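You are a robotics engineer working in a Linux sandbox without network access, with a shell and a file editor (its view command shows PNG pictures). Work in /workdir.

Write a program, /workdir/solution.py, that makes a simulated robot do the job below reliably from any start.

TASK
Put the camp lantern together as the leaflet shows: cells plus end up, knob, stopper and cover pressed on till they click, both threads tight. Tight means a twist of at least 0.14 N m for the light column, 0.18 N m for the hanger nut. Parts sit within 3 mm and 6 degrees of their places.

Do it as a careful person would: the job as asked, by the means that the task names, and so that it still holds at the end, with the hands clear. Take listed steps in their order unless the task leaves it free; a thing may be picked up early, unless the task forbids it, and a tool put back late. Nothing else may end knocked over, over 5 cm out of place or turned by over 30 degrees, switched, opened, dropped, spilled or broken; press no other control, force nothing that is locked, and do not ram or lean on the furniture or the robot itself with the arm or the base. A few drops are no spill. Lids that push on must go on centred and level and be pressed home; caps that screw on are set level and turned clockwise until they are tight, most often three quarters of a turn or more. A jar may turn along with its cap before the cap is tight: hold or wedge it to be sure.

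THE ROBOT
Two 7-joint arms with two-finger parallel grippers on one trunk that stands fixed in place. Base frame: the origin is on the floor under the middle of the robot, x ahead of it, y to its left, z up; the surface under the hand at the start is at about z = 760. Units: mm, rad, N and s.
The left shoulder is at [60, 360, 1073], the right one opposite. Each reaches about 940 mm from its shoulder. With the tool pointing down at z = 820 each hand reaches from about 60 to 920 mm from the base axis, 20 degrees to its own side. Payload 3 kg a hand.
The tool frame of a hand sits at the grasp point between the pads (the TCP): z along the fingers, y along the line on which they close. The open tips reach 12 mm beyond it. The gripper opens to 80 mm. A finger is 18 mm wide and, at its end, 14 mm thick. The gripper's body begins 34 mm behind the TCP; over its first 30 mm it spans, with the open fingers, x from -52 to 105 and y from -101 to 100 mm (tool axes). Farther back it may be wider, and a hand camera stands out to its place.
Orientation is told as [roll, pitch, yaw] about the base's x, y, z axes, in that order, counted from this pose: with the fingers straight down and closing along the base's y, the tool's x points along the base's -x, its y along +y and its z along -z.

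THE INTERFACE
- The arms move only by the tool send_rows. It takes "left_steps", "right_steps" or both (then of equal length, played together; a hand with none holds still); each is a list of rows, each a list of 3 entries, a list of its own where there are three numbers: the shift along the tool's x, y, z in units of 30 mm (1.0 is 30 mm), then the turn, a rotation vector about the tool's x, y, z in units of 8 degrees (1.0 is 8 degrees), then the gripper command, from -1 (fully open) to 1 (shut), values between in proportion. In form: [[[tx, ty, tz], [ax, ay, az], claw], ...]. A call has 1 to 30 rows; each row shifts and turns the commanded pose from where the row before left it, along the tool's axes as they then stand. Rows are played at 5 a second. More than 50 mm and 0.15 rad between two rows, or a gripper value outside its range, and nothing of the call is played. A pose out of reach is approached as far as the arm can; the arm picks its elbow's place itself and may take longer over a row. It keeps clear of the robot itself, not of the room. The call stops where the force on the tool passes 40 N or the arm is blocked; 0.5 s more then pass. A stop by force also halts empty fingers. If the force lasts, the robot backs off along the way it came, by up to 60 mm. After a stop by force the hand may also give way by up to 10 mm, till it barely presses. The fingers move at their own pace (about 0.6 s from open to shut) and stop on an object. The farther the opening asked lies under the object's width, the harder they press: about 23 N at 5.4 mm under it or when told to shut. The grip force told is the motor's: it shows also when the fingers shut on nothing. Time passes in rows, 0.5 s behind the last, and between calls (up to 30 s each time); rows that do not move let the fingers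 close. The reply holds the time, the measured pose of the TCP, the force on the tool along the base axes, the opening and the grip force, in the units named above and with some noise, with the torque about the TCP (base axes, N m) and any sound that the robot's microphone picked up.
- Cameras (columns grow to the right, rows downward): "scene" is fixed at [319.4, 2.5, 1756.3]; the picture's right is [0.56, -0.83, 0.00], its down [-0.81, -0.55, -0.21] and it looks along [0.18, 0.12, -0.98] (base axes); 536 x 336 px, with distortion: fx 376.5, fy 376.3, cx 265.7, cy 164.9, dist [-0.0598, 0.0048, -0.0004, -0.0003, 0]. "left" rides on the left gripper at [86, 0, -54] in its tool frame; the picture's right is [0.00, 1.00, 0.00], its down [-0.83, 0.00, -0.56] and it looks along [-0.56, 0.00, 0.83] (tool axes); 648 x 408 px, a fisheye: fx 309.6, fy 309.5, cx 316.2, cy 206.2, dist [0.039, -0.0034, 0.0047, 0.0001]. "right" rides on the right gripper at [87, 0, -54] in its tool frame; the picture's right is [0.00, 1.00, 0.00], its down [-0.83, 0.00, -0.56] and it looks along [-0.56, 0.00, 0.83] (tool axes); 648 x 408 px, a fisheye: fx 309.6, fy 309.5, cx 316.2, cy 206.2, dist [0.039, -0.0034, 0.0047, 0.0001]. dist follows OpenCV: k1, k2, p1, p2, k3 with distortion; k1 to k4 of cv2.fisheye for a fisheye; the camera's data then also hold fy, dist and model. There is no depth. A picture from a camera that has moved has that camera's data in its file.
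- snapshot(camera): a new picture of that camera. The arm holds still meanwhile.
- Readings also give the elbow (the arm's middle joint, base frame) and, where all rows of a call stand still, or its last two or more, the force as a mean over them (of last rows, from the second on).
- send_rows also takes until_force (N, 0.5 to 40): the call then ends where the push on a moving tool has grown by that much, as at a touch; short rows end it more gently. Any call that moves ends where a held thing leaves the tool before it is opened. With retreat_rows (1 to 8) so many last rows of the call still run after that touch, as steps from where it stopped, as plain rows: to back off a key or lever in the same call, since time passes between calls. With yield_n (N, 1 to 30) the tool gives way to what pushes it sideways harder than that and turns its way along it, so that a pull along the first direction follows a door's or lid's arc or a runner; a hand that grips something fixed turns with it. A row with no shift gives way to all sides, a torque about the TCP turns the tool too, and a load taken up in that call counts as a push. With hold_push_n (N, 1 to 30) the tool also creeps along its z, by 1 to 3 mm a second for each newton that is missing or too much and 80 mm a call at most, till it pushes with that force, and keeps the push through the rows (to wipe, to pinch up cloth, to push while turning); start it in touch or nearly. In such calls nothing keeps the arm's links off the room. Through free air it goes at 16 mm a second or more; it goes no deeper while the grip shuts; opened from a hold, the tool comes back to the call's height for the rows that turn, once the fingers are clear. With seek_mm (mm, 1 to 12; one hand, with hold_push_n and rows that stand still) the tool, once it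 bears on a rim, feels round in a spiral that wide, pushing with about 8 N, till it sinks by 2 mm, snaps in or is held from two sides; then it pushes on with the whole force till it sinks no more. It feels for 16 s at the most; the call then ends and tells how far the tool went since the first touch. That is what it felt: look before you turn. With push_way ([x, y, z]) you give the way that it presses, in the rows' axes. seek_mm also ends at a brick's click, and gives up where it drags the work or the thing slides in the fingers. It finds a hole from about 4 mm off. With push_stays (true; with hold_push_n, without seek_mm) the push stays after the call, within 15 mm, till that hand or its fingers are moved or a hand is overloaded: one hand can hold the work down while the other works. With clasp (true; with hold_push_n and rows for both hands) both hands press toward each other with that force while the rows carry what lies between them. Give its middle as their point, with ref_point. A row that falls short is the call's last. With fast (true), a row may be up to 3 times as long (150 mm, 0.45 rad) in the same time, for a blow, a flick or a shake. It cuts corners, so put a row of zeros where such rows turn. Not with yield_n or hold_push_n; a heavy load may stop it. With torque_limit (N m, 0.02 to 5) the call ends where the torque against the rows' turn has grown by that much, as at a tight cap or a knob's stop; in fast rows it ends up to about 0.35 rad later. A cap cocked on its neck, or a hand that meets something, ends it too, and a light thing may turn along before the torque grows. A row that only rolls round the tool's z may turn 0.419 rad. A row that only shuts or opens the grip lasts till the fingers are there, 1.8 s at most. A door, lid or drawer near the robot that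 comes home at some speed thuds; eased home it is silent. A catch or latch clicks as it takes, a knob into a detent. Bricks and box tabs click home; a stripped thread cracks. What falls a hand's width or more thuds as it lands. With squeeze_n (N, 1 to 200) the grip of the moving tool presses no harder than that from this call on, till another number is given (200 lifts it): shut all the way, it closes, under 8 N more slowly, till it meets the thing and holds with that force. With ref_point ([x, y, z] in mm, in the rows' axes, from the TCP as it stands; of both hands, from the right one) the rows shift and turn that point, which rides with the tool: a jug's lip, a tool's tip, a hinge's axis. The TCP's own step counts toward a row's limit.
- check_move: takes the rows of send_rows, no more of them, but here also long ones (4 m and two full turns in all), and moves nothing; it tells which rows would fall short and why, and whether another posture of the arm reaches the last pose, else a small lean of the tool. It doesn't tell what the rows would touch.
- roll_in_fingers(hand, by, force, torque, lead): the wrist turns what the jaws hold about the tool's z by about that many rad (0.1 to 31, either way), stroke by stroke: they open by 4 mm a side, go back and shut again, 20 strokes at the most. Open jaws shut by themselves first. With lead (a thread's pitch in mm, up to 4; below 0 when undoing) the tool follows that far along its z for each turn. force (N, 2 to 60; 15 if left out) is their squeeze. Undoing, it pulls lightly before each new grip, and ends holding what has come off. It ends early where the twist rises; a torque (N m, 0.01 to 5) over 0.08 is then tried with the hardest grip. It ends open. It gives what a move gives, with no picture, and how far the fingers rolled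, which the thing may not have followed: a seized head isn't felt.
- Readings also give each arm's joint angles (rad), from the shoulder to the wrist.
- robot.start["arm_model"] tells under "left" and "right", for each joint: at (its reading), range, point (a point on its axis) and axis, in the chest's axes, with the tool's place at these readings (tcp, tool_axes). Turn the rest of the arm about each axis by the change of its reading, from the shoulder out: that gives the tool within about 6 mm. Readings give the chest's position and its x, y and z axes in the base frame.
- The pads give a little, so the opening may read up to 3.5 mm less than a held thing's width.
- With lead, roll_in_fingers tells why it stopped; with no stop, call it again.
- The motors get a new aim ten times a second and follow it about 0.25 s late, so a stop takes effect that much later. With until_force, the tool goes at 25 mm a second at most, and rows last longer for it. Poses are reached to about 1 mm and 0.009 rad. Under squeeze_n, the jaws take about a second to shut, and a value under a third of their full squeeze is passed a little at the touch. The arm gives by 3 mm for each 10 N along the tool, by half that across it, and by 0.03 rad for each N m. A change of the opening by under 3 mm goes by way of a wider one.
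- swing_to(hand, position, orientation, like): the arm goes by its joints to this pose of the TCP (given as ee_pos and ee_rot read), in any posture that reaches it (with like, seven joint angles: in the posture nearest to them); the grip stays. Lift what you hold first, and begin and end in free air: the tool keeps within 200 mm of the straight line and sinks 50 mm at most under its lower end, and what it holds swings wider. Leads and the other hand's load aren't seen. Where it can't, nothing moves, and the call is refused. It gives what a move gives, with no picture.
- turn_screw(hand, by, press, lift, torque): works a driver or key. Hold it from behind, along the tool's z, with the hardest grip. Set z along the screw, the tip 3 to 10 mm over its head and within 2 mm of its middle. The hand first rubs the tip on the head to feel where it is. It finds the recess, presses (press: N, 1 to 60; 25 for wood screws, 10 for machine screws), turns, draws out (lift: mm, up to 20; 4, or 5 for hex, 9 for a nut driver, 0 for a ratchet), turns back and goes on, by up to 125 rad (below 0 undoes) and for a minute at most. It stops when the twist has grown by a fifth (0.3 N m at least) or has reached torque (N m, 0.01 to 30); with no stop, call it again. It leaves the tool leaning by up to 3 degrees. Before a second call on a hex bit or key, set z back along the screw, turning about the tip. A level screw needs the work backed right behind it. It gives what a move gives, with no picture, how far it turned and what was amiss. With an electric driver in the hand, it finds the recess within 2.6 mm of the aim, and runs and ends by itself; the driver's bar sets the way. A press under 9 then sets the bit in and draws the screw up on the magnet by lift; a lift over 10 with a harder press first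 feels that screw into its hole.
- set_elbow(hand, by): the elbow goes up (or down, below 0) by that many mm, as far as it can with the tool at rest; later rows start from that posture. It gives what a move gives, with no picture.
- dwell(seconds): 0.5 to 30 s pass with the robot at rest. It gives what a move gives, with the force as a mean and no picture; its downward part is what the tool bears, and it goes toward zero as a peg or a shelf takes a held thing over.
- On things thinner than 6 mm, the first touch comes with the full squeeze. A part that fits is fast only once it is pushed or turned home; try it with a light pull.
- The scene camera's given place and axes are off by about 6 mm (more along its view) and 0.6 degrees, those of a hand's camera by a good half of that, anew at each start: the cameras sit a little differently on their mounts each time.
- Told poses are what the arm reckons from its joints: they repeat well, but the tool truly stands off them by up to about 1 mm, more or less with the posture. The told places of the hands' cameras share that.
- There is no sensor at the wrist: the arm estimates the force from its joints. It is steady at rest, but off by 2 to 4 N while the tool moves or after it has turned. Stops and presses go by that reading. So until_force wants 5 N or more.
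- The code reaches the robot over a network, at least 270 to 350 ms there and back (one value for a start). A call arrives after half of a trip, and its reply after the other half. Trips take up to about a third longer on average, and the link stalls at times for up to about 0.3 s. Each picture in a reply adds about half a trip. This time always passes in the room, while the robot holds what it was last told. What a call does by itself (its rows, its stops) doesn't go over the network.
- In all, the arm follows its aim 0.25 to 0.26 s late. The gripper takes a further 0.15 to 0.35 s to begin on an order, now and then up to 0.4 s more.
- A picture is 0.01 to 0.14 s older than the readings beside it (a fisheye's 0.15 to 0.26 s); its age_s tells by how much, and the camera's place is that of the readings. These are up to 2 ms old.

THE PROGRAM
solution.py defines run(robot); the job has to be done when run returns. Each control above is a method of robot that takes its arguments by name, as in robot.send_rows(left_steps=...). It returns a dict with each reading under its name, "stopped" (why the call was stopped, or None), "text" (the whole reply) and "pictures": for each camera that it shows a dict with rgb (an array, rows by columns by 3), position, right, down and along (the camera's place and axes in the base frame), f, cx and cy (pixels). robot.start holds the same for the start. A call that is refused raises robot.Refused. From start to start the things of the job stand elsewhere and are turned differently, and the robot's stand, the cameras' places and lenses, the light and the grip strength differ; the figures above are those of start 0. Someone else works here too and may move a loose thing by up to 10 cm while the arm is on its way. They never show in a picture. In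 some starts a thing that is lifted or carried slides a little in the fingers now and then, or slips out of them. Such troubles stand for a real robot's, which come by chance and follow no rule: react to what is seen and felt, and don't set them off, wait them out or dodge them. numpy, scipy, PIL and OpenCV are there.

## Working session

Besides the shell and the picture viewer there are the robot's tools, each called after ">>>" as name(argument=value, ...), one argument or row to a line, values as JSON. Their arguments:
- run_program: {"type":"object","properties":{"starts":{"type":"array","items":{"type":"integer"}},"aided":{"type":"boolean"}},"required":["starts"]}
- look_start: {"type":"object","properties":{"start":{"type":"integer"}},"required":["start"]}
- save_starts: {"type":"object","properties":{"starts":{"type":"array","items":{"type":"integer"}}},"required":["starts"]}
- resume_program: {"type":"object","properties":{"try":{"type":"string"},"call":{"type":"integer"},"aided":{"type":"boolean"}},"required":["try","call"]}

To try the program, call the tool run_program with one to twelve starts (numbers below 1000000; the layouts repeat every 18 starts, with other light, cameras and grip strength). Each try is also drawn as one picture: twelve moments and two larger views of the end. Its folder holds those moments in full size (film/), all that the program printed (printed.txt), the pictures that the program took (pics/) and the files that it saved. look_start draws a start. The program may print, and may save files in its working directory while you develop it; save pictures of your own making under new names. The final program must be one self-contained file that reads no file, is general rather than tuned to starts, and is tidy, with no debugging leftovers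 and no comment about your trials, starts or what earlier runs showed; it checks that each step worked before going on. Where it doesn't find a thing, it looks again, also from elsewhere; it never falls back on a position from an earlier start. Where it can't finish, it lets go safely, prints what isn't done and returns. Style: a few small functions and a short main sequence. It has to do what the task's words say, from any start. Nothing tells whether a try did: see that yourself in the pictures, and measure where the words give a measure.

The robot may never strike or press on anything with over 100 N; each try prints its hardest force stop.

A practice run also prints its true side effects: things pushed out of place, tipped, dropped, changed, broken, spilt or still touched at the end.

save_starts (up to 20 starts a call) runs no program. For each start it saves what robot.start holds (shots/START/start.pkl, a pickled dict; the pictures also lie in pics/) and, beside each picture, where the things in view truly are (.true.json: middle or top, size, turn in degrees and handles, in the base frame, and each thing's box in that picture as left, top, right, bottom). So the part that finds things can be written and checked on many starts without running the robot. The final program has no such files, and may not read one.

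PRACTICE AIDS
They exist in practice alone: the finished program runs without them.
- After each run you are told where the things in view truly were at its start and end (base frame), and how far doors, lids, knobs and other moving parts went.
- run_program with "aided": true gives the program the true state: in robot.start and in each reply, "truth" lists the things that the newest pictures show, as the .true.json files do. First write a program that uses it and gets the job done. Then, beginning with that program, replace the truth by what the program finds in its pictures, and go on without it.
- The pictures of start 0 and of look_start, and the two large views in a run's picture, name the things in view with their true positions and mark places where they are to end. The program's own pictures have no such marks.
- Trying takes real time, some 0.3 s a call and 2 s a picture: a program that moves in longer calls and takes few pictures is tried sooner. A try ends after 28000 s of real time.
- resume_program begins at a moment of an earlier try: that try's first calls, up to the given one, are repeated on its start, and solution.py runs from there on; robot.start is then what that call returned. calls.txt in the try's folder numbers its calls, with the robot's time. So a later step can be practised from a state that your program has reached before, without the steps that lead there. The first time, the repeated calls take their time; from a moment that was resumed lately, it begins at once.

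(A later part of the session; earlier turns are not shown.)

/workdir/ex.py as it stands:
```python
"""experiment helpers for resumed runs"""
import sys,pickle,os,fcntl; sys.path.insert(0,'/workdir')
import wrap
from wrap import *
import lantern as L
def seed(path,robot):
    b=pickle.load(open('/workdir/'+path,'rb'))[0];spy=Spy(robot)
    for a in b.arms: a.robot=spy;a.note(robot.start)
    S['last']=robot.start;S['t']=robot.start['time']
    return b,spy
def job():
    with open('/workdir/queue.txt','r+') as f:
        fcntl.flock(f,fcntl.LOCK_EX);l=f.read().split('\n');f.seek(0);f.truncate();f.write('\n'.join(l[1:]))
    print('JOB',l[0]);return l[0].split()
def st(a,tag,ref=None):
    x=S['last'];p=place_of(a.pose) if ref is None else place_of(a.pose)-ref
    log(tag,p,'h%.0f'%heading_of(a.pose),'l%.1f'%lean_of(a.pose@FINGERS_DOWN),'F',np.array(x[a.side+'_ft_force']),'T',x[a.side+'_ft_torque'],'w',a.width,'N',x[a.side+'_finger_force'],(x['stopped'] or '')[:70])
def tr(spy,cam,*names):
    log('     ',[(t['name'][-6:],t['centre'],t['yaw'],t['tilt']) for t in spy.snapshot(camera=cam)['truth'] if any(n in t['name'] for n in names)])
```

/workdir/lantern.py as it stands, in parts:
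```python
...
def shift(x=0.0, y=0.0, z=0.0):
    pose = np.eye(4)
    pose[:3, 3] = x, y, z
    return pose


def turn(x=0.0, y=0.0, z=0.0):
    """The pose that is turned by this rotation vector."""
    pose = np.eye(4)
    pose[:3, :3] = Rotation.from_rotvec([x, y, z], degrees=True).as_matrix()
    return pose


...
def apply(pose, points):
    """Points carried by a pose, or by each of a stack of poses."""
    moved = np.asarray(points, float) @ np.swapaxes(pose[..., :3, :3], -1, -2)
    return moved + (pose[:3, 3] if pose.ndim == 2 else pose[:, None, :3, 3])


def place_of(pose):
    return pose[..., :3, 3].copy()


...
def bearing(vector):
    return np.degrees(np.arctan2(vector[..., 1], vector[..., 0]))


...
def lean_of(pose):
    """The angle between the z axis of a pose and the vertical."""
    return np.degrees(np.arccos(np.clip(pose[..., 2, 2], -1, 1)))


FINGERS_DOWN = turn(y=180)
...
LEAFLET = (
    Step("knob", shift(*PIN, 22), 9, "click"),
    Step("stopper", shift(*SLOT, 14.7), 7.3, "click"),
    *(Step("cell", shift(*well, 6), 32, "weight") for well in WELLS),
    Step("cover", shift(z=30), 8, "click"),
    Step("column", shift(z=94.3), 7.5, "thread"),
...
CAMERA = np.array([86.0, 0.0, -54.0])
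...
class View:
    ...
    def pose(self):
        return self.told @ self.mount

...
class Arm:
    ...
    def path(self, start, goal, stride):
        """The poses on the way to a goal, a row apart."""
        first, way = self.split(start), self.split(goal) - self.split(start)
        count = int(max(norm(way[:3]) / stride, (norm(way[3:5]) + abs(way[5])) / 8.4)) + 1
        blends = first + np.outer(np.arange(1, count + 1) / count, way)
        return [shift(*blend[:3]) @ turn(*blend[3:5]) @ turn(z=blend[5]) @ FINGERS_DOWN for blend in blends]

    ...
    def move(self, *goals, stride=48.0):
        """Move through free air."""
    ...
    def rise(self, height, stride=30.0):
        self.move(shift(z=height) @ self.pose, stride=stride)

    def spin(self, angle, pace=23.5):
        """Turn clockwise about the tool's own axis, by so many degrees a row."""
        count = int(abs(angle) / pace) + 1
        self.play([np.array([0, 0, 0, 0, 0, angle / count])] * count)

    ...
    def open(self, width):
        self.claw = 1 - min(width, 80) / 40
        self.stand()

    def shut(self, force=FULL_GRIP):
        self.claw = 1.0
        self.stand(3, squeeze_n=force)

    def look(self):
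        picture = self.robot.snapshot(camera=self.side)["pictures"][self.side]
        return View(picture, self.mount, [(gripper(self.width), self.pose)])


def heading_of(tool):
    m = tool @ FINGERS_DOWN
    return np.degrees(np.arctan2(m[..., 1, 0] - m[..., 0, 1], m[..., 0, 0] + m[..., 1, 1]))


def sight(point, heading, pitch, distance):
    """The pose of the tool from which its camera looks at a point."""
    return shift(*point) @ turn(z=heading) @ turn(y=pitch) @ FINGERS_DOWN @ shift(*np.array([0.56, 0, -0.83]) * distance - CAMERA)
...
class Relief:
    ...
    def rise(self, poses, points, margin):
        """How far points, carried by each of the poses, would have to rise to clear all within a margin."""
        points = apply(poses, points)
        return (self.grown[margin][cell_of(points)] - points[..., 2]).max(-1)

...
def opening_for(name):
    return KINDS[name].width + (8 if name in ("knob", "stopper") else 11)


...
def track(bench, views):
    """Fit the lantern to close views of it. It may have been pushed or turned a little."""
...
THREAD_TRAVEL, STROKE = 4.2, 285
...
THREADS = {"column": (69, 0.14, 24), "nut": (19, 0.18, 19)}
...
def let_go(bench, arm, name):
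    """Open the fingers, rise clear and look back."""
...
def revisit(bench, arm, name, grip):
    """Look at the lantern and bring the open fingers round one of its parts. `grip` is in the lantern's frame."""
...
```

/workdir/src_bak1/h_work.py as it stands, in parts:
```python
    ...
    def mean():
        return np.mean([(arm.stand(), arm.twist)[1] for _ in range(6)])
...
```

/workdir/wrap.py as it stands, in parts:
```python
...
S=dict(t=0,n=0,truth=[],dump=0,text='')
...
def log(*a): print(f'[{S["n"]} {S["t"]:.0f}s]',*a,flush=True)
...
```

>>> resume_program(
  try="035_start53",
  call=820,
  aided=true,
)

```text
start 53: the program ran to its end; ended at 1553 s after 66 calls; force stops 0; side effects: none; picture: runs/039_start53/film.png
truly, at the start (base frame, mm): lantern base middle [664.0, 61.0, 785.0], turned -67.0 degrees; purple cell middle [667.0, 330.0, 799.0], turned 90.0 degrees; purple cell middle [692.0, 259.0, 799.0], turned -90.0 degrees; purple cell middle [692.0, 221.0, 799.0], turned -90.0 degrees; purple cell middle [692.0, 183.0, 799.0], turned -90.0 degrees; frosted globe middle [451.0, -29.0, 803.0], turned 115.0 degrees; guard rod middle [692.0, -83.0, 808.0], turned -90.0 degrees; guard rod middle [692.0, -121.0, 808.0], turned -90.0 degrees; guard rod middle [692.0, -159.0, 808.0], turned -90.0 degrees; guard rod middle [692.0, -197.0, 808.0], turned -90.0 degrees; lantern roof middle [587.0, -175.0, 778.0], turned -90.0 degrees; dimmer knob middle [445.0, -138.0, 774.0], turned -170.0 degrees; port stopper middle [441.0, 44.0, 776.0], turned 132.0 degrees; battery cover middle [494.0, 352.0, 802.0], turned 142.0 degrees; light column middle [514.0, 43.0, 813.0], turned -33.0 degrees; hanger nut middle [512.0, -257.0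, 783.0], turned -40.0 degrees
truly, at the end (base frame, mm): lantern base middle [661.0, 68.0, 785.0], turned -78.0 degrees; frosted globe middle [676.0, 72.0, 891.0], turned 126.0 degrees; guard rod middle [703.0, 111.0, 885.0], turned -139.0 degrees; guard rod middle [651.0, 33.0, 885.0], turned -34.0 degrees; guard rod middle [638.0, 98.0, 885.0], turned -124.0 degrees; lantern roof middle [677.0, 72.0, 933.0], turned 10.0 degrees; dimmer knob middle [611.0, 80.0, 796.0], turned 157.0 degrees; port stopper middle [620.0, 37.0, 792.0], turned 101.0 degrees; battery cover middle [677.0, 72.0, 832.0], turned 101.0 degrees; light column middle [677.0, 72.0, 908.0], turned 174.0 degrees; hanger nut middle [677.0, 72.0, 962.0], turned 51.0 degrees; beige kit board middle [582.0, 50.0, 771.0], turned -90.0 degrees; pry bar cover plate middle [791.0, 62.0, 768.0], turned -92.0 degrees; pocket pry bar middle [791.0, 50.0, 764.0], turned -92.0 degrees; cross bit middle [790.0, 26.0, 766.0], turned -92.0 degrees; lantern leaflet middle [915.0, 50.0, 893.0], turned -90.0 degrees
truly, parts that move: calliper slide slides from 0 (shut) to 100 (open) mm: -0 at the start, -0 to -0 on the way, -0 at the end; kitchen scale tare button slides from 0 (shut) to 2 (open) mm: -0 at the start, -0 to -0 on the way, -0 at the end
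.0], 11.0, 0), (' cover', [677.0, 71.0, 832.0], 102.0, 0), ('er nut', [677.0, 72.0, 962.0], 71.0, 0), (' plate', [791.0, 62.0, 768.0], -92.0, 0)]
[50 1533s] load [676.8  72.  964.1] h80 l0.2 F [-3.   0.1 -1.6] T [-0.11, -0.18, -0.17] w 27.0 N 13.9 
[51 1534s] load [676.7  71.7 964. ] h76 l0.2 F [-2.9  3.3 -1.6] T [-0.18, -0.21, -0.17] w 27.0 N 14.1 
[52 1535s] load [676.6  71.6 964. ] h72 l0.2 F [-1.3  2.8 -0.9] T [-0.22, -0.12, -0.15] w 27.0 N 14.2 
[53 1536s] load [677.   71.8 964.1] h68 l0.1 F [-3.3  1.  -0.6] T [-0.17, -0.18, -0.18] w 27.2 N 14.3 
[54 1536s]       [('n base', [661.0, 68.0, 785.0], -78.0, 0), ('n roof', [677.0, 72.0, 933.0], 10.0, 0), (' cover', [677.0, 72.0, 832.0], 102.0, 0), ('er nut', [677.0, 72.0, 962.0], 58.0, 0), (' plate', [791.0, 62.0, 768.0], -92.0, 0)]
[55 1538s] load [676.6  71.7 964. ] h65 l0.3 F [-1.5  1.5 -1.2] T [-0.14, -0.23, -0.14] w 27.2 N 14.4 
[56 1539s] load [676.5  71.8 964. ] h61 l0.2 F [-0.5  1.4 -1.3] T [-0.16, -0.28, -0.08] w 27.4 N 14.9 
[57 1540s] load [676.5  71.7 964. ] h56 l0.2 F [-1.7  1.7 -1.9] T [-0.2, -0.37, -0.14] w 27.5 N 14.8 
[58 1541s] load [676.4  71.7 964. ] h53 l0.2 F [-1.8  2.1 -1.5] T [-0.16, -0.37, -0.13] w 27.5 N 16.0 
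[59 1541s]       [('n base', [661.0, 68.0, 785.0], -78.0, 0), ('n roof', [677.0, 72.0, 933.0], 10.0, 0), (' cover', [677.0, 72.0, 832.0], 101.0, 0), ('er nut', [677.0, 72.0, 962.0], 52.0, 0), (' plate', [791.0, 62.0, 768.0], -92.0, 0)]
[0.461, 0.775, 0.225, 1.206, -0.169, 1.175, -0.232]
time: 1545.5
left_ee_pos: [330.5, 561.0, 1098.8]
left_ee_rot: [0.0, 0.002, -0.002]
left_ft_force: [1.6, -1.2, -2.2]
left_mean force: [1.45, -0.93, -2.01]
left_ft_torque: [-0.34, 0.26, -0.08]
left_width: 80.0
left_finger_force: 0.3
left_joint angles: [-0.637, -0.693, 0.0, 2.635, -0.002, 1.199, -0.639]
left_elbow: [-51.2, 278.0, 1369.1]
right_ee_pos: [676.4, 71.7, 964.0]
right_ee_rot: [0.0, -0.004, 0.916]
right_ft_force: [-1.6, 2.0, -1.8]
right_mean force: [-1.85, 1.94, -1.71]
right_ft_torque: [-0.19, -0.38, -0.29]
right_width: 27.5
right_finger_force: 15.6
right_joint angles: [0.461, 0.775, 0.225, 1.206, -0.168, 1.175, -0.229]
right_elbow: [301.0, -219.1, 1242.1]
chest position: [-0.0, 0.2, 1072.9]
chest axes: [[1.0, 0.0, 0.0], [0.0, 1.0, 0.0], [0.0, 0.0, 1.0]]
[66 1552s]       [('n base', [661.0, 68.0, 785.0], -78.0, 0), ('n roof', [677.0, 72.0, 933.0], 10.0, 0), (' cover', [677.0, 72.0, 832.0], 101.0, 0), ('er nut', [677.0, 72.0, 962.0], 51.0, 0), (' plate', [791.0, 62.0, 768.0], -92.0, 0)]
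```

```bash
cd /workdir && grep -v "^left_\|^chest\|^right_\|^time" runs/039_start53/printed.txt | sed "s/, (' plate.*//" | cut -c1-220 | head -70
```

```text
[2 1445s]   track [677.3  71.2 767.1] y-77.9 l0.0 moved [ 0.1 -0.  -0.1  0.   0.   0.1] sup 0.70 | err [ 0.6 -0.1  1.1] yaw -77.0 tilt 0
[4 1450s]   feel 9 free short [ 0.2 -0.1  0.2] F [0.2 1.  1.6]
[6 1452s]   lined [0.1 0.2 0.5]
[7 1452s]       [('n base', [661.0, 68.0, 785.0], -77.0, 0), ('n roof', [677.0, 71.0, 932.0], 12.0, 0), (' cover', [676.0, 71.0, 832.0], 102.0, 0), ('er nut', [676.0, 71.0, 965.0], 93.0, 0)
[7 1452s] start [677.1  71.1 965.6] h-167 l0.1 F [0.7 0.5 0.9] T [0.12, 0.02, -0.03] w 39.5 N 0.0 
[9 1455s] back [676.8  71.5 965.4] h-123 l0.3 F [-1.5  0.   0.4] T [0.0, -0.22, 0.02] w 39.5 N 0.1 
[10 1458s] shut [676.7  71.5 965.3] h-123 l0.2 F [-0.9 -0.2  0.4] T [0.0, -0.16, 0.04] w 27.5 N 4.9 
[11 1462s] spun [677.   71.7 964.6] h-48 l0.2 F [-4.3  3.8 -6.3] T [-0.32, -0.78, -0.63] w 27.5 N 4.7 
[12 1462s]       [('n base', [661.0, 68.0, 785.0], -77.0, 0), ('n roof', [678.0, 71.0, 933.0], 12.0, 0), (' cover', [677.0, 71.0, 832.0], 102.0, 0), ('er nut', [677.0, 71.0, 965.0], 169.0, 0)
[14 1468s] back [677.3  71.2 965.1] h-136 l0.3 F [-0.7  1.   0.2] T [-0.09, -0.16, -0.1] w 38.6 N 0.2 
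[15 1473s] shut [677.2  71.3 965.3] h-136 l0.3 F [-0.7  1.1 -0.2] T [-0.09, -0.15, -0.12] w 27.5 N 5.3 
[16 1477s] spun [677.1  71.6 964.6] h-61 l0.2 F [-4.7  2.9 -8.1] T [-0.18, -0.91, -0.75] w 27.5 N 5.6 
[17 1477s]       [('n base', [661.0, 68.0, 785.0], -77.0, 0), ('n roof', [677.0, 71.0, 934.0], 12.0, 0), (' cover', [677.0, 71.0, 833.0], 102.0, 0), ('er nut', [677.0, 71.0, 965.0], -115.0, 0)
[19 1484s] back [677.3  71.  965.8] h-136 l0.4 F [-0.3  0.9  0. ] T [-0.1, -0.06, -0.1] w 38.6 N 0.1 
[20 1487s] shut [677.   71.2 965.9] h-137 l0.4 F [-0.8  1.1  0. ] T [-0.11, -0.06, -0.09] w 27.5 N 4.1 
[21 1492s] spun [677.1  71.5 965. ] h-62 l0.1 F [-4.8  4.4 -7.2] T [-0.49, -0.92, -0.66] w 27.5 N 4.6 
[22 1492s]       [('n base', [661.0, 68.0, 785.0], -77.0, 0), ('n roof', [678.0, 71.0, 934.0], 12.0, 0), (' cover', [677.0, 71.0, 833.0], 102.0, 0), ('er nut', [677.0, 71.0, 964.0], -39.0, 0)
[24 1498s] back [677.8  71.7 965.5] h-137 l0.3 F [-1.2  1.2  0.2] T [-0.09, -0.24, -0.09] w 38.6 N 0.1 
[25 1501s] shut [677.4  71.4 965.1] h-137 l0.3 F [-0.9  1.4  0.5] T [-0.12, -0.19, -0.11] w 27.5 N 4.8 
[26 1505s] spun [677.3  71.6 965.1] h-63 l0.3 F [-5.1  3.7 -6.2] T [-0.39, -0.95, -0.59] w 27.8 N 5.7 
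[27 1505s]       [('n base', [661.0, 68.0, 785.0], -77.0, 0), ('n roof', [677.0, 73.0, 934.0], 11.0, 1), (' cover', [677.0, 72.0, 833.0], 102.0, 0), ('er nut', [676.0, 73.0, 963.0], 93.0, 1)
[30 1511s] idle [676.9  71.3 965. ] h134 l0.1 F [-0.9  1.1  0.3] T [-0.11, -0.12, -0.06] w 38.7 N 0.1 
[31 1512s] idle [676.9  71.2 964.9] h130 l0.2 F [-1.  1.  0.] T [-0.19, -0.2, -0.05] w 38.7 N 0.1 
[32 1513s] idle [676.9  71.1 964.8] h127 l0.2 F [-1.4  1.4  0. ] T [-0.18, -0.24, -0.1] w 38.7 N 0.0 
[33 1514s] idle [677.1  70.7 965.9] h122 l0.2 F [-1.6  1.6 -0.9] T [-0.2, -0.2, -0.1] w 38.7 N 0.0 
[34 1515s] idle [676.4  71.8 965.3] h119 l0.1 F [-0.7  1.1 -0.4] T [-0.12, -0.18, -0.03] w 38.7 N 0.0 
[35 1516s] idle [677.5  72.2 964.8] h115 l0.2 F [-0.8  1.3 -0.6] T [-0.09, -0.15, -0.03] w 38.7 N 0.1 
[0.354, 0.812, 0.4, 1.18, -0.307, 1.21, -1.257]
right joints allow a turn about the tool's z of: [3.491, -2.618]
[37 1520s] firm [677.3  72.2 965.1] h115 l0.2 F [-1.   1.3 -1.1] T [-0.07, -0.15, -0.01] w 27.4 N 15.4 
[38 1520s]       [('n base', [661.0, 68.0, 785.0], -77.0, 0), ('n roof', [678.0, 72.0, 934.0], 12.0, 0), (' cover', [677.0, 72.0, 833.0], 102.0, 0), ('er nut', [677.0, 72.0, 963.0], 93.0, 0)
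[39 1522s] sunk [677.   71.9 964.1] h115 l0.2 F [-1.6  0.2 -0.2] T [0.01, -0.1, -0.03] w 27.4 N 15.1 
[40 1523s]    HEARD snap
[40 1523s] load [677.   71.2 964.2] h111 l0.2 F [-2.8 -0.5 -0.8] T [-0.14, -0.1, -0.08] w 27.0 N 14.5 
[41 1524s] load [676.7  71.5 964.2] h107 l0.1 F [-1.8  1.4 -1.1] T [-0.14, -0.11, 0.04] w 26.9 N 14.2 
[42 1525s] load [676.7  71.5 964.2] h103 l0.1 F [-1.2  1.7 -1. ] T [-0.21, -0.12, 0.03] w 26.9 N 13.5 
[43 1526s] load [676.7  71.5 964.2] h99 l0.1 F [-1.2  1.7 -0.8] T [-0.11, -0.14, -0.03] w 26.9 N 13.3 
[44 1526s]       [('n base', [661.0, 68.0, 785.0], -77.0, 0), ('n roof', [677.0, 71.0, 933.0], 11.0, 0), (' cover', [677.0, 71.0, 832.0], 102.0, 0), ('er nut', [677.0, 71.0, 962.0], 85.0, 0)
[45 1528s] load [676.6  71.5 964.2] h95 l0.2 F [-1.4  1.5 -0.7] T [-0.1, -0.2, 0.02] w 26.9 N 14.3 
[46 1529s] load [676.6  71.6 964.2] h92 l0.3 F [-1.4  1.  -0.7] T [-0.11, -0.12, -0.01] w 27.0 N 14.0 
[47 1530s] load [676.7  71.4 964.2] h88 l0.3 F [-1.1  1.5 -0.6] T [-0.06, -0.15, -0.09] w 27.0 N 13.8 
[48 1531s] load [676.6  71.4 964.2] h84 l0.2 F [-0.4  1.4 -1.3] T [-0.15, -0.2, -0.1] w 27.0 N 14.2 
[49 1531s]       [('n base', [661.0, 68.0, 785.0], -78.0, 0), ('n roof', [677.0, 71.0, 933.0], 11.0, 0), (' cover', [677.0, 71.0, 832.0], 102.0, 0), ('er nut', [677.0, 72.0, 962.0], 71.0, 0)
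[50 1533s] load [676.8  72.  964.1] h80 l0.2 F [-3.   0.1 -1.6] T [-0.11, -0.18, -0.17] w 27.0 N 13.9 
[51 1534s] load [676.7  71.7 964. ] h76 l0.2 F [-2.9  3.3 -1.6] T [-0.18, -0.21, -0.17] w 27.0 N 14.1 
[52 1535s] load [676.6  71.6 964. ] h72 l0.2 F [-1.3  2.8 -0.9] T [-0.22, -0.12, -0.15] w 27.0 N 14.2 
[53 1536s] load [677.   71.8 964.1] h68 l0.1 F [-3.3  1.  -0.6] T [-0.17, -0.18, -0.18] w 27.2 N 14.3 
[54 1536s]       [('n base', [661.0, 68.0, 785.0], -78.0, 0), ('n roof', [677.0, 72.0, 933.0], 10.0, 0), (' cover', [677.0, 72.0, 832.0], 102.0, 0), ('er nut', [677.0, 72.0, 962.0], 58.0, 0)
[55 1538s] load [676.6  71.7 964. ] h65 l0.3 F [-1.5  1.5 -1.2] T [-0.14, -0.23, -0.14] w 27.2 N 14.4 
[56 1539s] load [676.5  71.8 964. ] h61 l0.2 F [-0.5  1.4 -1.3] T [-0.16, -0.28, -0.08] w 27.4 N 14.9 
[57 1540s] load [676.5  71.7 964. ] h56 l0.2 F [-1.7  1.7 -1.9] T [-0.2, -0.37, -0.14] w 27.5 N 14.8 
[58 1541s] load [676.4  71.7 964. ] h53 l0.2 F [-1.8  2.1 -1.5] T [-0.16, -0.37, -0.13] w 27.5 N 16.0 
[59 1541s]       [('n base', [661.0, 68.0, 785.0], -78.0, 0), ('n roof', [677.0, 72.0, 933.0], 10.0, 0), (' cover', [677.0, 72.0, 832.0], 101.0, 0), ('er nut', [677.0, 72.0, 962.0], 52.0, 0)
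[0.461, 0.775, 0.225, 1.206, -0.169, 1.175, -0.232]
[66 1552s]       [('n base', [661.0, 68.0, 785.0], -78.0, 0), ('n roof', [677.0, 72.0, 933.0], 10.0, 0), (' cover', [677.0, 72.0, 832.0], 101.0, 0), ('er nut', [677.0, 72.0, 962.0], 51.0, 0)
```

```bash
cd /workdir; cat > solution.py <<'E'
import sys; sys.path.insert(0,'/workdir')
from ex import *
def run(robot):
    b,spy=seed('runs/035_start53/d0820_screw.pkl',robot)
    step = LEAFLET[b.done - 1]
    (height, needed, force), (a, grip) = THREADS[step.name], b.grips[step.name]
    L.revisit(b, a, step.name, step.seat @ shift(z=height) @ turn(z=heading_of(grip)) @ FINGERS_DOWN)
    def T(): log('      ',[(t['name'][-5:],t['centre'][2],t['yaw'],t['tilt']) for n in ('nut','lantern base','battery cover','roof','column') for t in S['truth'] if n in t['name']])
    def reach_back(wrist):
        a.open(opening_for(step.name))
        a.spin(a.wrist - wrist)
    a.look();T()
    for _ in range(4):
        reach_back(145);a.shut(4.5);a.spin(STROKE);a.look();T()
    reach_back(60)
    L.track(b,[a.look()])
    a.shut(4.5);a.shut(30);a.rise(-0.8);st(a,'sunk')
    y0=bearing(b.lantern.pose[:2,0])
    for k in range(12):
        a.spin(7.9,pace=4);st(a,'load');L.track(b,[a.look()]);T()
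        if bearing(b.lantern.pose[:2,0])<y0-3.5: break
    log('TEST');a.rise(-2.5)
    for k in range(4):
        a.spin(7.9,pace=4);st(a,'load');a.look();T()
    L.let_go(b,a,'nut');T()
E
```

```text
(no output)
```

>>> resume_program(
  try="035_start53",
  call=820,
  aided=true,
)

```text
start 53: the program ran to its end; ended at 1555 s after 71 calls; force stops 0; side effects: none; picture: runs/040_start53/film.png
truly, at the start (base frame, mm): lantern base middle [664.0, 61.0, 785.0], turned -67.0 degrees; purple cell middle [667.0, 330.0, 799.0], turned 90.0 degrees; purple cell middle [692.0, 259.0, 799.0], turned -90.0 degrees; purple cell middle [692.0, 221.0, 799.0], turned -90.0 degrees; purple cell middle [692.0, 183.0, 799.0], turned -90.0 degrees; frosted globe middle [451.0, -29.0, 803.0], turned 115.0 degrees; guard rod middle [692.0, -83.0, 808.0], turned -90.0 degrees; guard rod middle [692.0, -121.0, 808.0], turned -90.0 degrees; guard rod middle [692.0, -159.0, 808.0], turned -90.0 degrees; guard rod middle [692.0, -197.0, 808.0], turned -90.0 degrees; lantern roof middle [587.0, -175.0, 778.0], turned -90.0 degrees; dimmer knob middle [445.0, -138.0, 774.0], turned -170.0 degrees; port stopper middle [441.0, 44.0, 776.0], turned 132.0 degrees; battery cover middle [494.0, 352.0, 802.0], turned 142.0 degrees; light column middle [514.0, 43.0, 813.0], turned -33.0 degrees; hanger nut middle [512.0, -257.0, 783.0], turned -40.0 degrees
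truly, at the end (base frame, mm): lantern base middle [662.0, 71.0, 785.0], turned -82.0 degrees; frosted globe middle [678.0, 73.0, 891.0], turned 121.0 degrees; guard rod middle [707.0, 110.0, 885.0], turned -143.0 degrees; guard rod middle [650.0, 36.0, 885.0], turned -38.0 degrees; guard rod middle [642.0, 102.0, 885.0], turned -128.0 degrees; lantern roof middle [679.0, 73.0, 933.0], turned 4.0 degrees; dimmer knob middle [613.0, 86.0, 796.0], turned 153.0 degrees; port stopper middle [619.0, 43.0, 792.0], turned 97.0 degrees; battery cover middle [678.0, 73.0, 832.0], turned 97.0 degrees; hanger nut middle [678.0, 73.0, 962.0], turned 18.0 degrees; beige kit board middle [582.0, 50.0, 771.0], turned -90.0 degrees; pry bar cover plate middle [791.0, 62.0, 768.0], turned -92.0 degrees; pocket pry bar middle [791.0, 50.0, 764.0], turned -92.0 degrees; lantern leaflet middle [915.0, 50.0, 893.0], turned -90.0 degrees
1.4 962.9] h75 l0.2 F [-1.6  1.3  0. ] T [-0.16, -0.19, 0.0] w 27.2 N 25.7 
[51 1531s]   track [677.   72.9 768.6] y-80.0 l0.1 moved [-0.1  0.1  0.2  0.  -0.  -0.1] sup 0.65 | err [0.3 0.1 2.6] yaw -80.0 tilt 0
[51 1531s]        [('r nut', 962.0, 41.0, 0), (' base', 785.0, -80.0, 0), ('cover', 832.0, 100.0, 0), (' roof', 933.0, 8.0, 0)]
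[52 1533s] load [676.4  71.4 962.9] h67 l0.3 F [-2.7  2.2 -1.5] T [-0.18, -0.25, -0.03] w 27.4 N 26.0 
[53 1533s]   track [676.8  72.8 768.4] y-80.0 l0.1 moved [ 0.1 -0.2 -0.1 -0.  -0.   0. ] sup 0.20 | err [0.  0.  2.4] yaw -80.0 tilt 0
[53 1533s]        [('r nut', 962.0, 40.0, 0), (' base', 785.0, -80.0, 0), ('cover', 832.0, 100.0, 0), (' roof', 933.0, 8.0, 0)]
[54 1537s] load [676.5  71.7 962.9] h59 l0.3 F [-4.1  2.8 -1.4] T [-0.3, -0.38, -0.13] w 27.0 N 24.8 
[55 1537s]   track [677.4  73.1 768.6] y-80.2 l0.1 moved [-0.2  0.6  0.1 -0.  -0.  -0.2] sup 0.66 | err [0.6 0.3 2.6] yaw -80.0 tilt 0
[55 1537s]        [('r nut', 962.0, 39.0, 0), (' base', 785.0, -80.0, 0), ('cover', 832.0, 100.0, 0), (' roof', 933.0, 8.0, 0)]
[56 1539s] load [677.1  71.5 962.9] h52 l0.3 F [-0.8  4.3 -2.1] T [-0.33, -0.49, -0.08] w 26.9 N 24.4 
[57 1539s]   track [678.5  73.1 768.5] y-82.1 l0.1 moved [ 0.2  1.1 -0.  -0.  -0.  -1.9] sup 0.63 | err [ 0.6 -0.1  2.5] yaw -82.0 tilt 0
[57 1539s]        [('r nut', 962.0, 37.0, 0), (' base', 785.0, -82.0, 0), ('cover', 832.0, 98.0, 0), (' roof', 933.0, 6.0, 0)]
[57 1539s] TEST
[59 1542s] load [677.   71.8 962.8] h44 l0.4 F [-2.8  2.9  0. ] T [-0.33, -0.53, -0.06] w 26.9 N 24.1 
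[60 1542s]        [('r nut', 962.0, 30.0, 0), (' base', 785.0, -82.0, 0), ('cover', 832.0, 98.0, 0), (' roof', 933.0, 6.0, 0)]
[61 1544s] load [677.   72.1 962.7] h36 l0.0 F [-3.7  2.   0.5] T [-0.28, -0.64, -0.13] w 26.9 N 24.6 
[62 1544s]        [('r nut', 962.0, 24.0, 0), (' base', 785.0, -82.0, 0), ('cover', 832.0, 98.0, 0), (' roof', 933.0, 5.0, 0)]
[63 1546s] load [676.8  72.1 962.5] h28 l0.4 F [-3.5  2.3  0.5] T [-0.34, -0.58, -0.11] w 27.0 N 24.9 
[64 1546s]        [('r nut', 962.0, 18.0, 0), (' base', 785.0, -82.0, 0), ('cover', 832.0, 97.0, 0), (' roof', 933.0, 5.0, 0)]
[65 1548s] load [676.5  72.1 962.3] h20 l0.2 F [-4.9  3.6  0.8] T [-0.29, -0.4, -0.15] w 27.4 N 25.2 
[66 1548s]        [('r nut', 962.0, 18.0, 0), (' base', 785.0, -82.0, 0), ('cover', 832.0, 97.0, 0), (' roof', 933.0, 5.0, 0)]
[71 1555s]        [('r nut', 962.0, 18.0, 0), (' base', 785.0, -82.0, 0), ('cover', 832.0, 97.0, 0), (' roof', 933.0, 4.0, 0)]
```

```bash
cd /workdir; cut -c1-200 runs/040_start53/printed.txt | head -50
```

```text
[2 1445s]   track [677.1  71.5 767.3] y-77.9 l0.0 moved [-0.2 -0.1  0.1  0.   0.  -0. ] sup 0.70 | err [0.5 0.2 1.2] yaw -77.0 tilt 0
[4 1450s]   feel 9 free short [ 0.1 -0.3 -0.1] F [0.  1.  1.8]
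[8 1454s]   lined [-0.4 -0.7 -0.7]
[9 1454s]        [('r nut', 965.0, 93.0, 0), (' base', 785.0, -77.0, 0), ('cover', 832.0, 102.0, 0), (' roof', 932.0, 12.0, 0)]
[14 1466s]        [('r nut', 966.0, 169.0, 0), (' base', 785.0, -77.0, 0), ('cover', 833.0, 102.0, 0), (' roof', 934.0, 12.0, 0)]
[19 1479s]        [('r nut', 965.0, -115.0, 0), (' base', 785.0, -77.0, 0), ('cover', 833.0, 102.0, 0), (' roof', 934.0, 12.0, 0)]
[24 1492s]        [('r nut', 964.0, -39.0, 0), (' base', 785.0, -77.0, 0), ('cover', 833.0, 103.0, 0), (' roof', 934.0, 12.0, 0)]
[29 1504s]        [('r nut', 963.0, 98.0, 0), (' base', 785.0, -77.0, 0), ('cover', 833.0, 102.0, 0), (' roof', 934.0, 12.0, 0)]
[32 1509s]   track [677.   71.5 768.8] y-77.6 l0.0 moved [-0.  -0.1  1.5 -0.  -0.   0.4] sup 0.66 | err [0.4 0.1 2.8] yaw -77.0 tilt 0
[35 1515s]    HEARD snap
[35 1515s] sunk [676.5  71.3 963. ] h138 l0.1 F [-1.3  1.3  0.8] T [-0.06, -0.14, -0.06] w 27.0 N 24.9 
[36 1516s] load [676.5  71.2 963. ] h130 l0.1 F [-0.6  0.8  1. ] T [-0.07, -0.13, 0.09] w 27.0 N 25.0 
[37 1516s]   track [676.6  71.4 768.4] y-77.7 l0.0 moved [ 0.1 -0.5 -0.4  0.  -0.  -0.1] sup 0.61 | err [-0.1 -0.1  2.3] yaw -77.0 tilt 0
[37 1516s]        [('r nut', 962.0, 90.0, 0), (' base', 785.0, -77.0, 0), ('cover', 832.0, 102.0, 0), (' roof', 933.0, 12.0, 0)]
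[38 1519s] load [676.5  71.2 963. ] h123 l0.2 F [-0.6  1.1  0.2] T [-0.03, -0.01, 0.04] w 27.0 N 24.8 
[39 1519s]   track [676.6  71.2 768.1] y-77.8 l0.0 moved [ 0.2  0.  -0.2  0.  -0.  -0.1] sup 0.63 | err [-0.  -0.2  2.1] yaw -77.0 tilt 0
[39 1519s]        [('r nut', 962.0, 82.0, 0), (' base', 785.0, -77.0, 0), ('cover', 832.0, 102.0, 0), (' roof', 933.0, 12.0, 0)]
[40 1521s] load [676.4  71.2 962.9] h115 l0.1 F [-0.2  0.7  0.4] T [-0.08, -0.03, 0.04] w 27.0 N 24.9 
[41 1521s]   track [676.4  71.3 767.9] y-77.7 l0.0 moved [-0.2 -0.2 -0.2  0.  -0.   0.1] sup 0.67 | err [-0.2 -0.1  1.9] yaw -77.0 tilt 0
[41 1521s]        [('r nut', 962.0, 74.0, 0), (' base', 785.0, -77.0, 0), ('cover', 832.0, 102.0, 0), (' roof', 933.0, 12.0, 0)]
[42 1523s] load [676.4  71.1 962.9] h107 l0.2 F [-1.5  0.3  0.2] T [-0.09, -0.16, 0.0] w 27.0 N 24.2 
[43 1523s]   track [676.7  71.2 768.2] y-77.6 l0.0 moved [ 0.2  0.2  0.2  0.  -0.   0.1] sup 0.67 | err [ 0.  -0.2  2.2] yaw -77.0 tilt 0
[43 1523s]        [('r nut', 962.0, 66.0, 0), (' base', 785.0, -77.0, 0), ('cover', 832.0, 102.0, 0), (' roof', 933.0, 11.0, 0)]
[44 1525s] load [676.3  71.1 962.9] h99 l0.2 F [-0.7  0.5  0.5] T [-0.12, -0.08, -0.03] w 27.0 N 25.2 
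[45 1525s]   track [676.5  71.4 768.3] y-77.6 l0.1 moved [-0.2 -0.1  0.1  0.  -0.   0. ] sup 0.66 | err [-0.1 -0.   2.3] yaw -78.0 tilt 0
[45 1525s]        [('r nut', 962.0, 59.0, 0), (' base', 785.0, -78.0, 0), ('cover', 832.0, 102.0, 0), (' roof', 933.0, 11.0, 0)]
[46 1527s] load [676.4  72.1 962.9] h91 l0.1 F [-2.8  2.7  0.6] T [0.04, -0.28, -0.09] w 27.0 N 25.1 
[47 1527s]   track [676.5  72.6 768.1] y-79.3 l0.1 moved [-1.2  0.2 -0.2  0.  -0.  -1.7] sup 0.67 | err [-0.2  0.7  2.1] yaw -79.0 tilt 0
[47 1527s]        [('r nut', 962.0, 51.0, 0), (' base', 785.0, -79.0, 0), ('cover', 832.0, 100.0, 0), (' roof', 933.0, 9.0, 0)]
[48 1529s] load [676.6  71.7 962.9] h83 l0.2 F [-2.1  1.3  0. ] T [-0.06, -0.27, 0.08] w 27.0 N 24.9 
[49 1529s]   track [677.   72.8 768.4] y-79.9 l0.1 moved [-0.1  0.5  0.3  0.  -0.  -0.6] sup 0.66 | err [0.2 0.  2.4] yaw -80.0 tilt 0
[49 1529s]        [('r nut', 962.0, 47.0, 0), (' base', 785.0, -80.0, 0), ('cover', 832.0, 100.0, 0), (' roof', 933.0, 9.0, 0)]
[50 1531s] load [676.6  71.4 962.9] h75 l0.2 F [-1.6  1.3  0. ] T [-0.16, -0.19, 0.0] w 27.2 N 25.7 
[51 1531s]   track [677.   72.9 768.6] y-80.0 l0.1 moved [-0.1  0.1  0.2  0.  -0.  -0.1] sup 0.65 | err [0.3 0.1 2.6] yaw -80.0 tilt 0
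[51 1531s]        [('r nut', 962.0, 41.0, 0), (' base', 785.0, -80.0, 0), ('cover', 832.0, 100.0, 0), (' roof', 933.0, 8.0, 0)]
[52 1533s] load [676.4  71.4 962.9] h67 l0.3 F [-2.7  2.2 -1.5] T [-0.18, -0.25, -0.03] w 27.4 N 26.0 
[53 1533s]   track [676.8  72.8 768.4] y-80.0 l0.1 moved [ 0.1 -0.2 -0.1 -0.  -0.   0. ] sup 0.20 | err [0.  0.  2.4] yaw -80.0 tilt 0
[53 1533s]        [('r nut', 962.0, 40.0, 0), (' base', 785.0, -80.0, 0), ('cover', 832.0, 100.0, 0), (' roof', 933.0, 8.0, 0)]
[54 1537s] load [676.5  71.7 962.9] h59 l0.3 F [-4.1  2.8 -1.4] T [-0.3, -0.38, -0.13] w 27.0 N 24.8 
[55 1537s]   track [677.4  73.1 768.6] y-80.2 l0.1 moved [-0.2  0.6  0.1 -0.  -0.  -0.2] sup 0.66 | err [0.6 0.3 2.6] yaw -80.0 tilt 0
[55 1537s]        [('r nut', 962.0, 39.0, 0), (' base', 785.0, -80.0, 0), ('cover', 832.0, 100.0, 0), (' roof', 933.0, 8.0, 0)]
[56 1539s] load [677.1  71.5 962.9] h52 l0.3 F [-0.8  4.3 -2.1] T [-0.33, -0.49, -0.08] w 26.9 N 24.4 
[57 1539s]   track [678.5  73.1 768.5] y-82.1 l0.1 moved [ 0.2  1.1 -0.  -0.  -0.  -1.9] sup 0.63 | err [ 0.6 -0.1  2.5] yaw -82.0 tilt 0
[57 1539s]        [('r nut', 962.0, 37.0, 0), (' base', 785.0, -82.0, 0), ('cover', 832.0, 98.0, 0), (' roof', 933.0, 6.0, 0)]
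[57 1539s] TEST
[59 1542s] load [677.   71.8 962.8] h44 l0.4 F [-2.8  2.9  0. ] T [-0.33, -0.53, -0.06] w 26.9 N 24.1 
[60 1542s]        [('r nut', 962.0, 30.0, 0), (' base', 785.0, -82.0, 0), ('cover', 832.0, 98.0, 0), (' roof', 933.0, 6.0, 0)]
[61 1544s] load [677.   72.1 962.7] h36 l0.0 F [-3.7  2.   0.5] T [-0.28, -0.64, -0.13] w 26.9 N 24.6 
[62 1544s]        [('r nut', 962.0, 24.0, 0), (' base', 785.0, -82.0, 0), ('cover', 832.0, 98.0, 0), (' roof', 933.0, 5.0, 0)]
[63 1546s] load [676.8  72.1 962.5] h28 l0.4 F [-3.5  2.3  0.5] T [-0.34, -0.58, -0.11] w 27.0 N 24.9 
```

```bash
cd /workdir && cat > solution.py <<'E'
import sys; sys.path.insert(0,'/workdir')
from ex import *
def run(robot):
    b,spy=seed('runs/035_start53/d0820_screw.pkl',robot)
    step = LEAFLET[b.done - 1]
    (height, needed, force), (a, grip) = THREADS[step.name], b.grips[step.name]
    o=b.arms[0]
    o.move(sight([677,71,900],130,-45,420));
    L.revisit(b, a, step.name, step.seat @ shift(z=height) @ turn(z=heading_of(grip)) @ FINGERS_DOWN) if 0 else 0
    o.rest=o.pose.copy()
    L.revisit(b, a, step.name, step.seat @ shift(z=height) @ turn(z=heading_of(grip)) @ FINGERS_DOWN)
    def T():
        o.look();log('      ',[(t['name'][-5:],t['centre'][2],t['yaw']) for n in ('nut','lantern base','battery cover','roof','column') for t in S['truth'] if n in t['name']])
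    def reach_back(wrist):
        a.open(opening_for(step.name))
        a.spin(a.wrist - wrist)
    def sweep(n,look):
        r=[]
        for k in range(n):
            a.spin(3.9);x=S['last'];r.append([a.wrist,x['right_joint angles'][2]*57.3,a.twist*100,x['right_finger_force'],a.width*10,a.push])
            if look and k%3==2: T()
        print(np.array(r).T.round().astype(int));return np.array(r)
    T()
    for _ in range(4):
        reach_back(145);a.shut(4.5);a.spin(STROKE);T()
    reach_back(60);i1=sweep(27,0)
    reach_back(60);i2=sweep(27,0)
    reach_back(60)
    a.shut(4.5);a.shut(30);a.rise(-0.8);st(a,'sunk')
    l=sweep(27,1)
    print((l[:,2]-(i1+i2)[:,2]/2).reshape(-1,3).mean(1))
    T();a.open(40)
E
sed -i 's/o.move(sight(\[677,71,900\],130,-45,420));/o.move(sight([677,71,900],100,-30,450));/' solution.py; python - <<'E'
import sys; sys.path.insert(0,'/workdir')
from lantern import *
np.set_printoptions(suppress=True,precision=2)
for h,p in ((100,-30),(90,-30),(-90,30),(-90,-20),(-60,-20),(-80,-25),(110,80),(90,70)):
    T=sight([677,71,900],h,p,420);print(h,p,place_of(T),apply(T,CAMERA),lean_of(T@FINGERS_DOWN))
E
```

```text
100 -30 [ 725.02 -201.31 1080.53] [ 742.64 -301.25 1084.3 ] 30.000000000000018
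90 -30 [ 677.   -205.51 1080.53] [ 677.   -306.99 1084.3 ] 30.000000000000018
-90 30 [ 677.     52.91 1229.73] [ 677.    100.39 1319.5 ] 29.999999999999964
-90 -20 [ 677.    311.96 1125.8 ] [ 677.    411.24 1147.13] 20.00000000000001
-60 -20 [ 556.52  279.68 1125.8 ] [ 506.88  365.66 1147.13] 20.00000000000001
-80 -25 [ 631.9   326.78 1103.94] [ 614.4   426.01 1116.54] 25.000000000000004
110 80 [ 586.63  319.28 1098.09] [ 573.55  355.22 1192.16] 79.99999999999999
90 70 [ 677.    296.8  1140.96] [ 677.    318.13 1240.24] 69.99999999999999
```

```bash
cd /workdir && sed -i 's/o.move(sight(\[677,71,900\],100,-30,450));/o.move(sight([677,71,900],-80,-25,420));/' solution.py; grep -n "o.move" solution.py
```

```text
8:    o.move(sight([677,71,900],-80,-25,420));
```

>>> resume_program(
  try="035_start53",
  call=820,
  aided=true,
)

```text
start 53: the program ran to its end; ended at 1615 s after 131 calls; force stops 0; side effects: none; picture: runs/041_start53/film.png
truly, at the start (base frame, mm): lantern base middle [664.0, 61.0, 785.0], turned -67.0 degrees; purple cell middle [667.0, 330.0, 799.0], turned 90.0 degrees; purple cell middle [692.0, 259.0, 799.0], turned -90.0 degrees; purple cell middle [692.0, 221.0, 799.0], turned -90.0 degrees; purple cell middle [692.0, 183.0, 799.0], turned -90.0 degrees; frosted globe middle [451.0, -29.0, 803.0], turned 115.0 degrees; guard rod middle [692.0, -83.0, 808.0], turned -90.0 degrees; guard rod middle [692.0, -121.0, 808.0], turned -90.0 degrees; guard rod middle [692.0, -159.0, 808.0], turned -90.0 degrees; guard rod middle [692.0, -197.0, 808.0], turned -90.0 degrees; lantern roof middle [587.0, -175.0, 778.0], turned -90.0 degrees; dimmer knob middle [445.0, -138.0, 774.0], turned -170.0 degrees; port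 stopper middle [441.0, 44.0, 776.0], turned 132.0 degrees; battery cover middle [494.0, 352.0, 802.0], turned 142.0 degrees; light column middle [514.0, 43.0, 813.0], turned -33.0 degrees; hanger nut middle [512.0, -257.0, 783.0], turned -40.0 degrees
truly, at the end (base frame, mm): lantern base middle [665.0, 73.0, 785.0], turned -84.0 degrees; frosted globe middle [681.0, 75.0, 891.0], turned 119.0 degrees; guard rod middle [711.0, 111.0, 885.0], turned -144.0 degrees; guard rod middle [651.0, 39.0, 885.0], turned -40.0 degrees; guard rod middle [645.0, 105.0, 885.0], turned -130.0 degrees; lantern roof middle [681.0, 75.0, 933.0], turned 2.0 degrees; dimmer knob middle [616.0, 90.0, 796.0], turned 151.0 degrees; port stopper middle [621.0, 46.0, 792.0], turned 96.0 degrees; battery cover middle [681.0, 75.0, 832.0], turned 96.0 degrees; hanger nut middle [681.0, 75.0, 962.0], turned 29.0 degrees; beige kit board middle [582.0, 50.0, 771.0], turned -90.0 degrees; pry bar cover plate middle [791.0, 62.0, 768.0], turned -92.0 degrees; pocket pry bar middle [791.0, 50.0, 764.0], turned -92.0 degrees; cross bit middle [790.0, 26.0, 766.0], turned -92.0 degrees; lantern leaflet middle [915.0, 50.0, 893.0], turned -90.0 degrees; vernier calliper middle [669.0, 502.0, 763.0], turned -90.0 degrees
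 -24 -29 -32 -35 -37 -34 -31 -39]
 [  0   0   0   0   0   0   0   0   0   0   0   0   0   0   0   0   0   0   0   0   0   0   0   0   0   0   0]
 [394 394 394 394 394 394 394 394 394 394 394 394 394 394 394 394 394 394 394 394 394 394 394 394 394 394 394]
 [  0  -1  -1  -1  -1  -1  -1  -1  -1  -1  -2  -2  -2  -2  -2  -2  -2  -2  -1  -1  -3  -3  -3  -3  -4  -4  -4]]
[91 1576s]    HEARD snap
[93 1579s] sunk [677.7  70.9 964.3] h144 l0.2 F [-0.1  0.3  2. ] T [0.01, 0.09, 0.02] w 26.9 N 24.1 
[97 1582s]        [('r nut', 962.0, 88.0), (' base', 785.0, -77.0), ('cover', 832.0, 103.0), (' roof', 933.0, 12.0)]
[98 1584s]    HEARD pop
[101 1586s]        [('r nut', 962.0, 77.0), (' base', 785.0, -78.0), ('cover', 832.0, 102.0), (' roof', 933.0, 11.0)]
[104 1590s]    HEARD pop
[105 1590s]        [('r nut', 962.0, 65.0), (' base', 785.0, -78.0), ('cover', 832.0, 101.0), (' roof', 933.0, 10.0)]
[109 1594s]        [('r nut', 962.0, 54.0), (' base', 785.0, -78.0), ('cover', 832.0, 101.0), (' roof', 933.0, 9.0)]
[113 1598s]        [('r nut', 962.0, 45.0), (' base', 785.0, -79.0), ('cover', 832.0, 101.0), (' roof', 933.0, 9.0)]
[117 1602s]        [('r nut', 962.0, 40.0), (' base', 785.0, -80.0), ('cover', 832.0, 99.0), (' roof', 933.0, 7.0)]
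[120 1605s]    HEARD pop
[121 1605s]        [('r nut', 962.0, 37.0), (' base', 785.0, -81.0), ('cover', 832.0, 99.0), (' roof', 933.0, 6.0)]
[124 1609s]    HEARD pop
[125 1609s]        [('r nut', 962.0, 36.0), (' base', 785.0, -81.0), ('cover', 832.0, 98.0), (' roof', 933.0, 5.0)]
[126 1611s]    HEARD snap
[129 1613s]        [('r nut', 962.0, 29.0), (' base', 785.0, -84.0), ('cover', 832.0, 96.0), (' roof', 933.0, 2.0)]
[[ 51  47  43  40  36  32  29  25  21  18  14  10   7   3  -1  -4  -8 -12 -15 -19 -23 -27 -30 -34 -37 -41 -45]
 [ 28  27  26  26  25  25  24  23  23  22  21  21  20  20  19  18  18  17  16  16  15  14  14  13  13  12  11]
 [ 13  11  19   6  11  12  11  12   7  16  18  18  12  15  11   8  12  13   3   2 -13 -13 -17  -3  -8  -2   8]
 [ 24  24  24  24  24  24  24  24  24  24  24  24  24  24  24  24  24  25  25  24  25  24  24  24  24  24  24]
 [269 269 269 269 269 269 269 269 269 269 269 269 269 269 269 269 270 270 270 270 270 270 269 267 267 269 269]
 [  2   2   2   2   2   2   3   3   3   2   2   3   3   2   2   2   1   1   1   0   0   0   0  -1   0   0  -1]]
[20.2 14.2 11.8 20.3 24.8 22.7 17.2 21.5 34.2]
[130 1613s]        [('r nut', 962.0, 29.0), (' base', 785.0, -84.0), ('cover', 832.0, 96.0), (' roof', 933.0, 2.0)]
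```

```bash
cd /workdir; cut -c1-200 runs/041_start53/printed.txt | head -36
```

```text
[3 1448s]   track [677.   71.4 767.2] y-77.9 l0.0 moved [-0.  -0.2 -0.   0.   0.   0.1] sup 0.70 | err [0.4 0.  1.1] yaw -77.0 tilt 0
[5 1453s]   feel 9 free short [ 0.3 -0.  -0.7] F [ 0.5 -0.9  1.2]
[9 1458s]   lined [-0.3 -0.9 -1.2]
[10 1458s]        [('r nut', 965.0, 93.0), (' base', 785.0, -77.0), ('cover', 832.0, 102.0), (' roof', 932.0, 12.0)]
[15 1468s]        [('r nut', 966.0, 169.0), (' base', 785.0, -77.0), ('cover', 833.0, 102.0), (' roof', 934.0, 12.0)]
[20 1481s]        [('r nut', 965.0, -114.0), (' base', 785.0, -77.0), ('cover', 833.0, 102.0), (' roof', 934.0, 12.0)]
[25 1493s]        [('r nut', 964.0, -38.0), (' base', 785.0, -77.0), ('cover', 833.0, 102.0), (' roof', 934.0, 12.0)]
[30 1505s]        [('r nut', 963.0, 99.0), (' base', 785.0, -77.0), ('cover', 833.0, 102.0), (' roof', 933.0, 12.0)]
[[ 45  42  38  34  31  27  23  20  16  12   8   5   1  -2  -6 -10 -14 -17 -21 -25 -28 -32 -36 -39 -43 -47 -51]
 [ 25  25  24  24  23  22  22  21  21  20  19  19  18  17  17  16  15  15  14  14  13  12  12  11  10  10   9]
 [ -3  -5  -8  -3   1   0   0   2  -3  -1  -5 -11 -14 -16 -17 -17 -12 -10 -13 -14 -22 -29 -31 -31 -39 -37 -29]
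 [  0   0   0   0   0   0   0   0   0   0   0   0   0   0   0   0   0   0   0   0   0   0   0   0   0   0   0]
 [394 394 394 394 394 394 394 394 394 394 394 394 394 394 394 394 394 394 394 394 394 394 394 394 394 394 394]
 [ -1  -1   0   0  -1  -1  -2  -2  -2  -2  -2  -2  -2  -2  -2  -2  -2  -2  -2  -2  -3  -4  -3  -2  -3  -3  -4]]
[[ 49  46  42  38  35  31  27  23  20  16  13   9   5   2  -2  -6 -10 -13 -17 -21 -24 -28 -31 -35 -39 -42 -46]
 [ 28  28  27  26  26  25  24  24  23  23  22  21  21  20  19  19  18  18  17  16  16  15  14  14  13  12  12]
 [ -6  -6  -7  -9 -12  -4  -6  -7   3   4   0  -5  -8  -8 -10  -9 -13  -9 -17 -24 -29 -32 -35 -37 -34 -31 -39]
 [  0   0   0   0   0   0   0   0   0   0   0   0   0   0   0   0   0   0   0   0   0   0   0   0   0   0   0]
 [394 394 394 394 394 394 394 394 394 394 394 394 394 394 394 394 394 394 394 394 394 394 394 394 394 394 394]
 [  0  -1  -1  -1  -1  -1  -1  -1  -1  -1  -2  -2  -2  -2  -2  -2  -2  -2  -1  -1  -3  -3  -3  -3  -4  -4  -4]]
[91 1576s]    HEARD snap
[93 1579s] sunk [677.7  70.9 964.3] h144 l0.2 F [-0.1  0.3  2. ] T [0.01, 0.09, 0.02] w 26.9 N 24.1 
[97 1582s]        [('r nut', 962.0, 88.0), (' base', 785.0, -77.0), ('cover', 832.0, 103.0), (' roof', 933.0, 12.0)]
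[98 1584s]    HEARD pop
[101 1586s]        [('r nut', 962.0, 77.0), (' base', 785.0, -78.0), ('cover', 832.0, 102.0), (' roof', 933.0, 11.0)]
[104 1590s]    HEARD pop
[105 1590s]        [('r nut', 962.0, 65.0), (' base', 785.0, -78.0), ('cover', 832.0, 101.0), (' roof', 933.0, 10.0)]
[109 1594s]        [('r nut', 962.0, 54.0), (' base', 785.0, -78.0), ('cover', 832.0, 101.0), (' roof', 933.0, 9.0)]
[113 1598s]        [('r nut', 962.0, 45.0), (' base', 785.0, -79.0), ('cover', 832.0, 101.0), (' roof', 933.0, 9.0)]
[117 1602s]        [('r nut', 962.0, 40.0), (' base', 785.0, -80.0), ('cover', 832.0, 99.0), (' roof', 933.0, 7.0)]
[120 1605s]    HEARD pop
[121 1605s]        [('r nut', 962.0, 37.0), (' base', 785.0, -81.0), ('cover', 832.0, 99.0), (' roof', 933.0, 6.0)]
[124 1609s]    HEARD pop
[125 1609s]        [('r nut', 962.0, 36.0), (' base', 785.0, -81.0), ('cover', 832.0, 98.0), (' roof', 933.0, 5.0)]
[126 1611s]    HEARD snap
[129 1613s]        [('r nut', 962.0, 29.0), (' base', 785.0, -84.0), ('cover', 832.0, 96.0), (' roof', 933.0, 2.0)]
```

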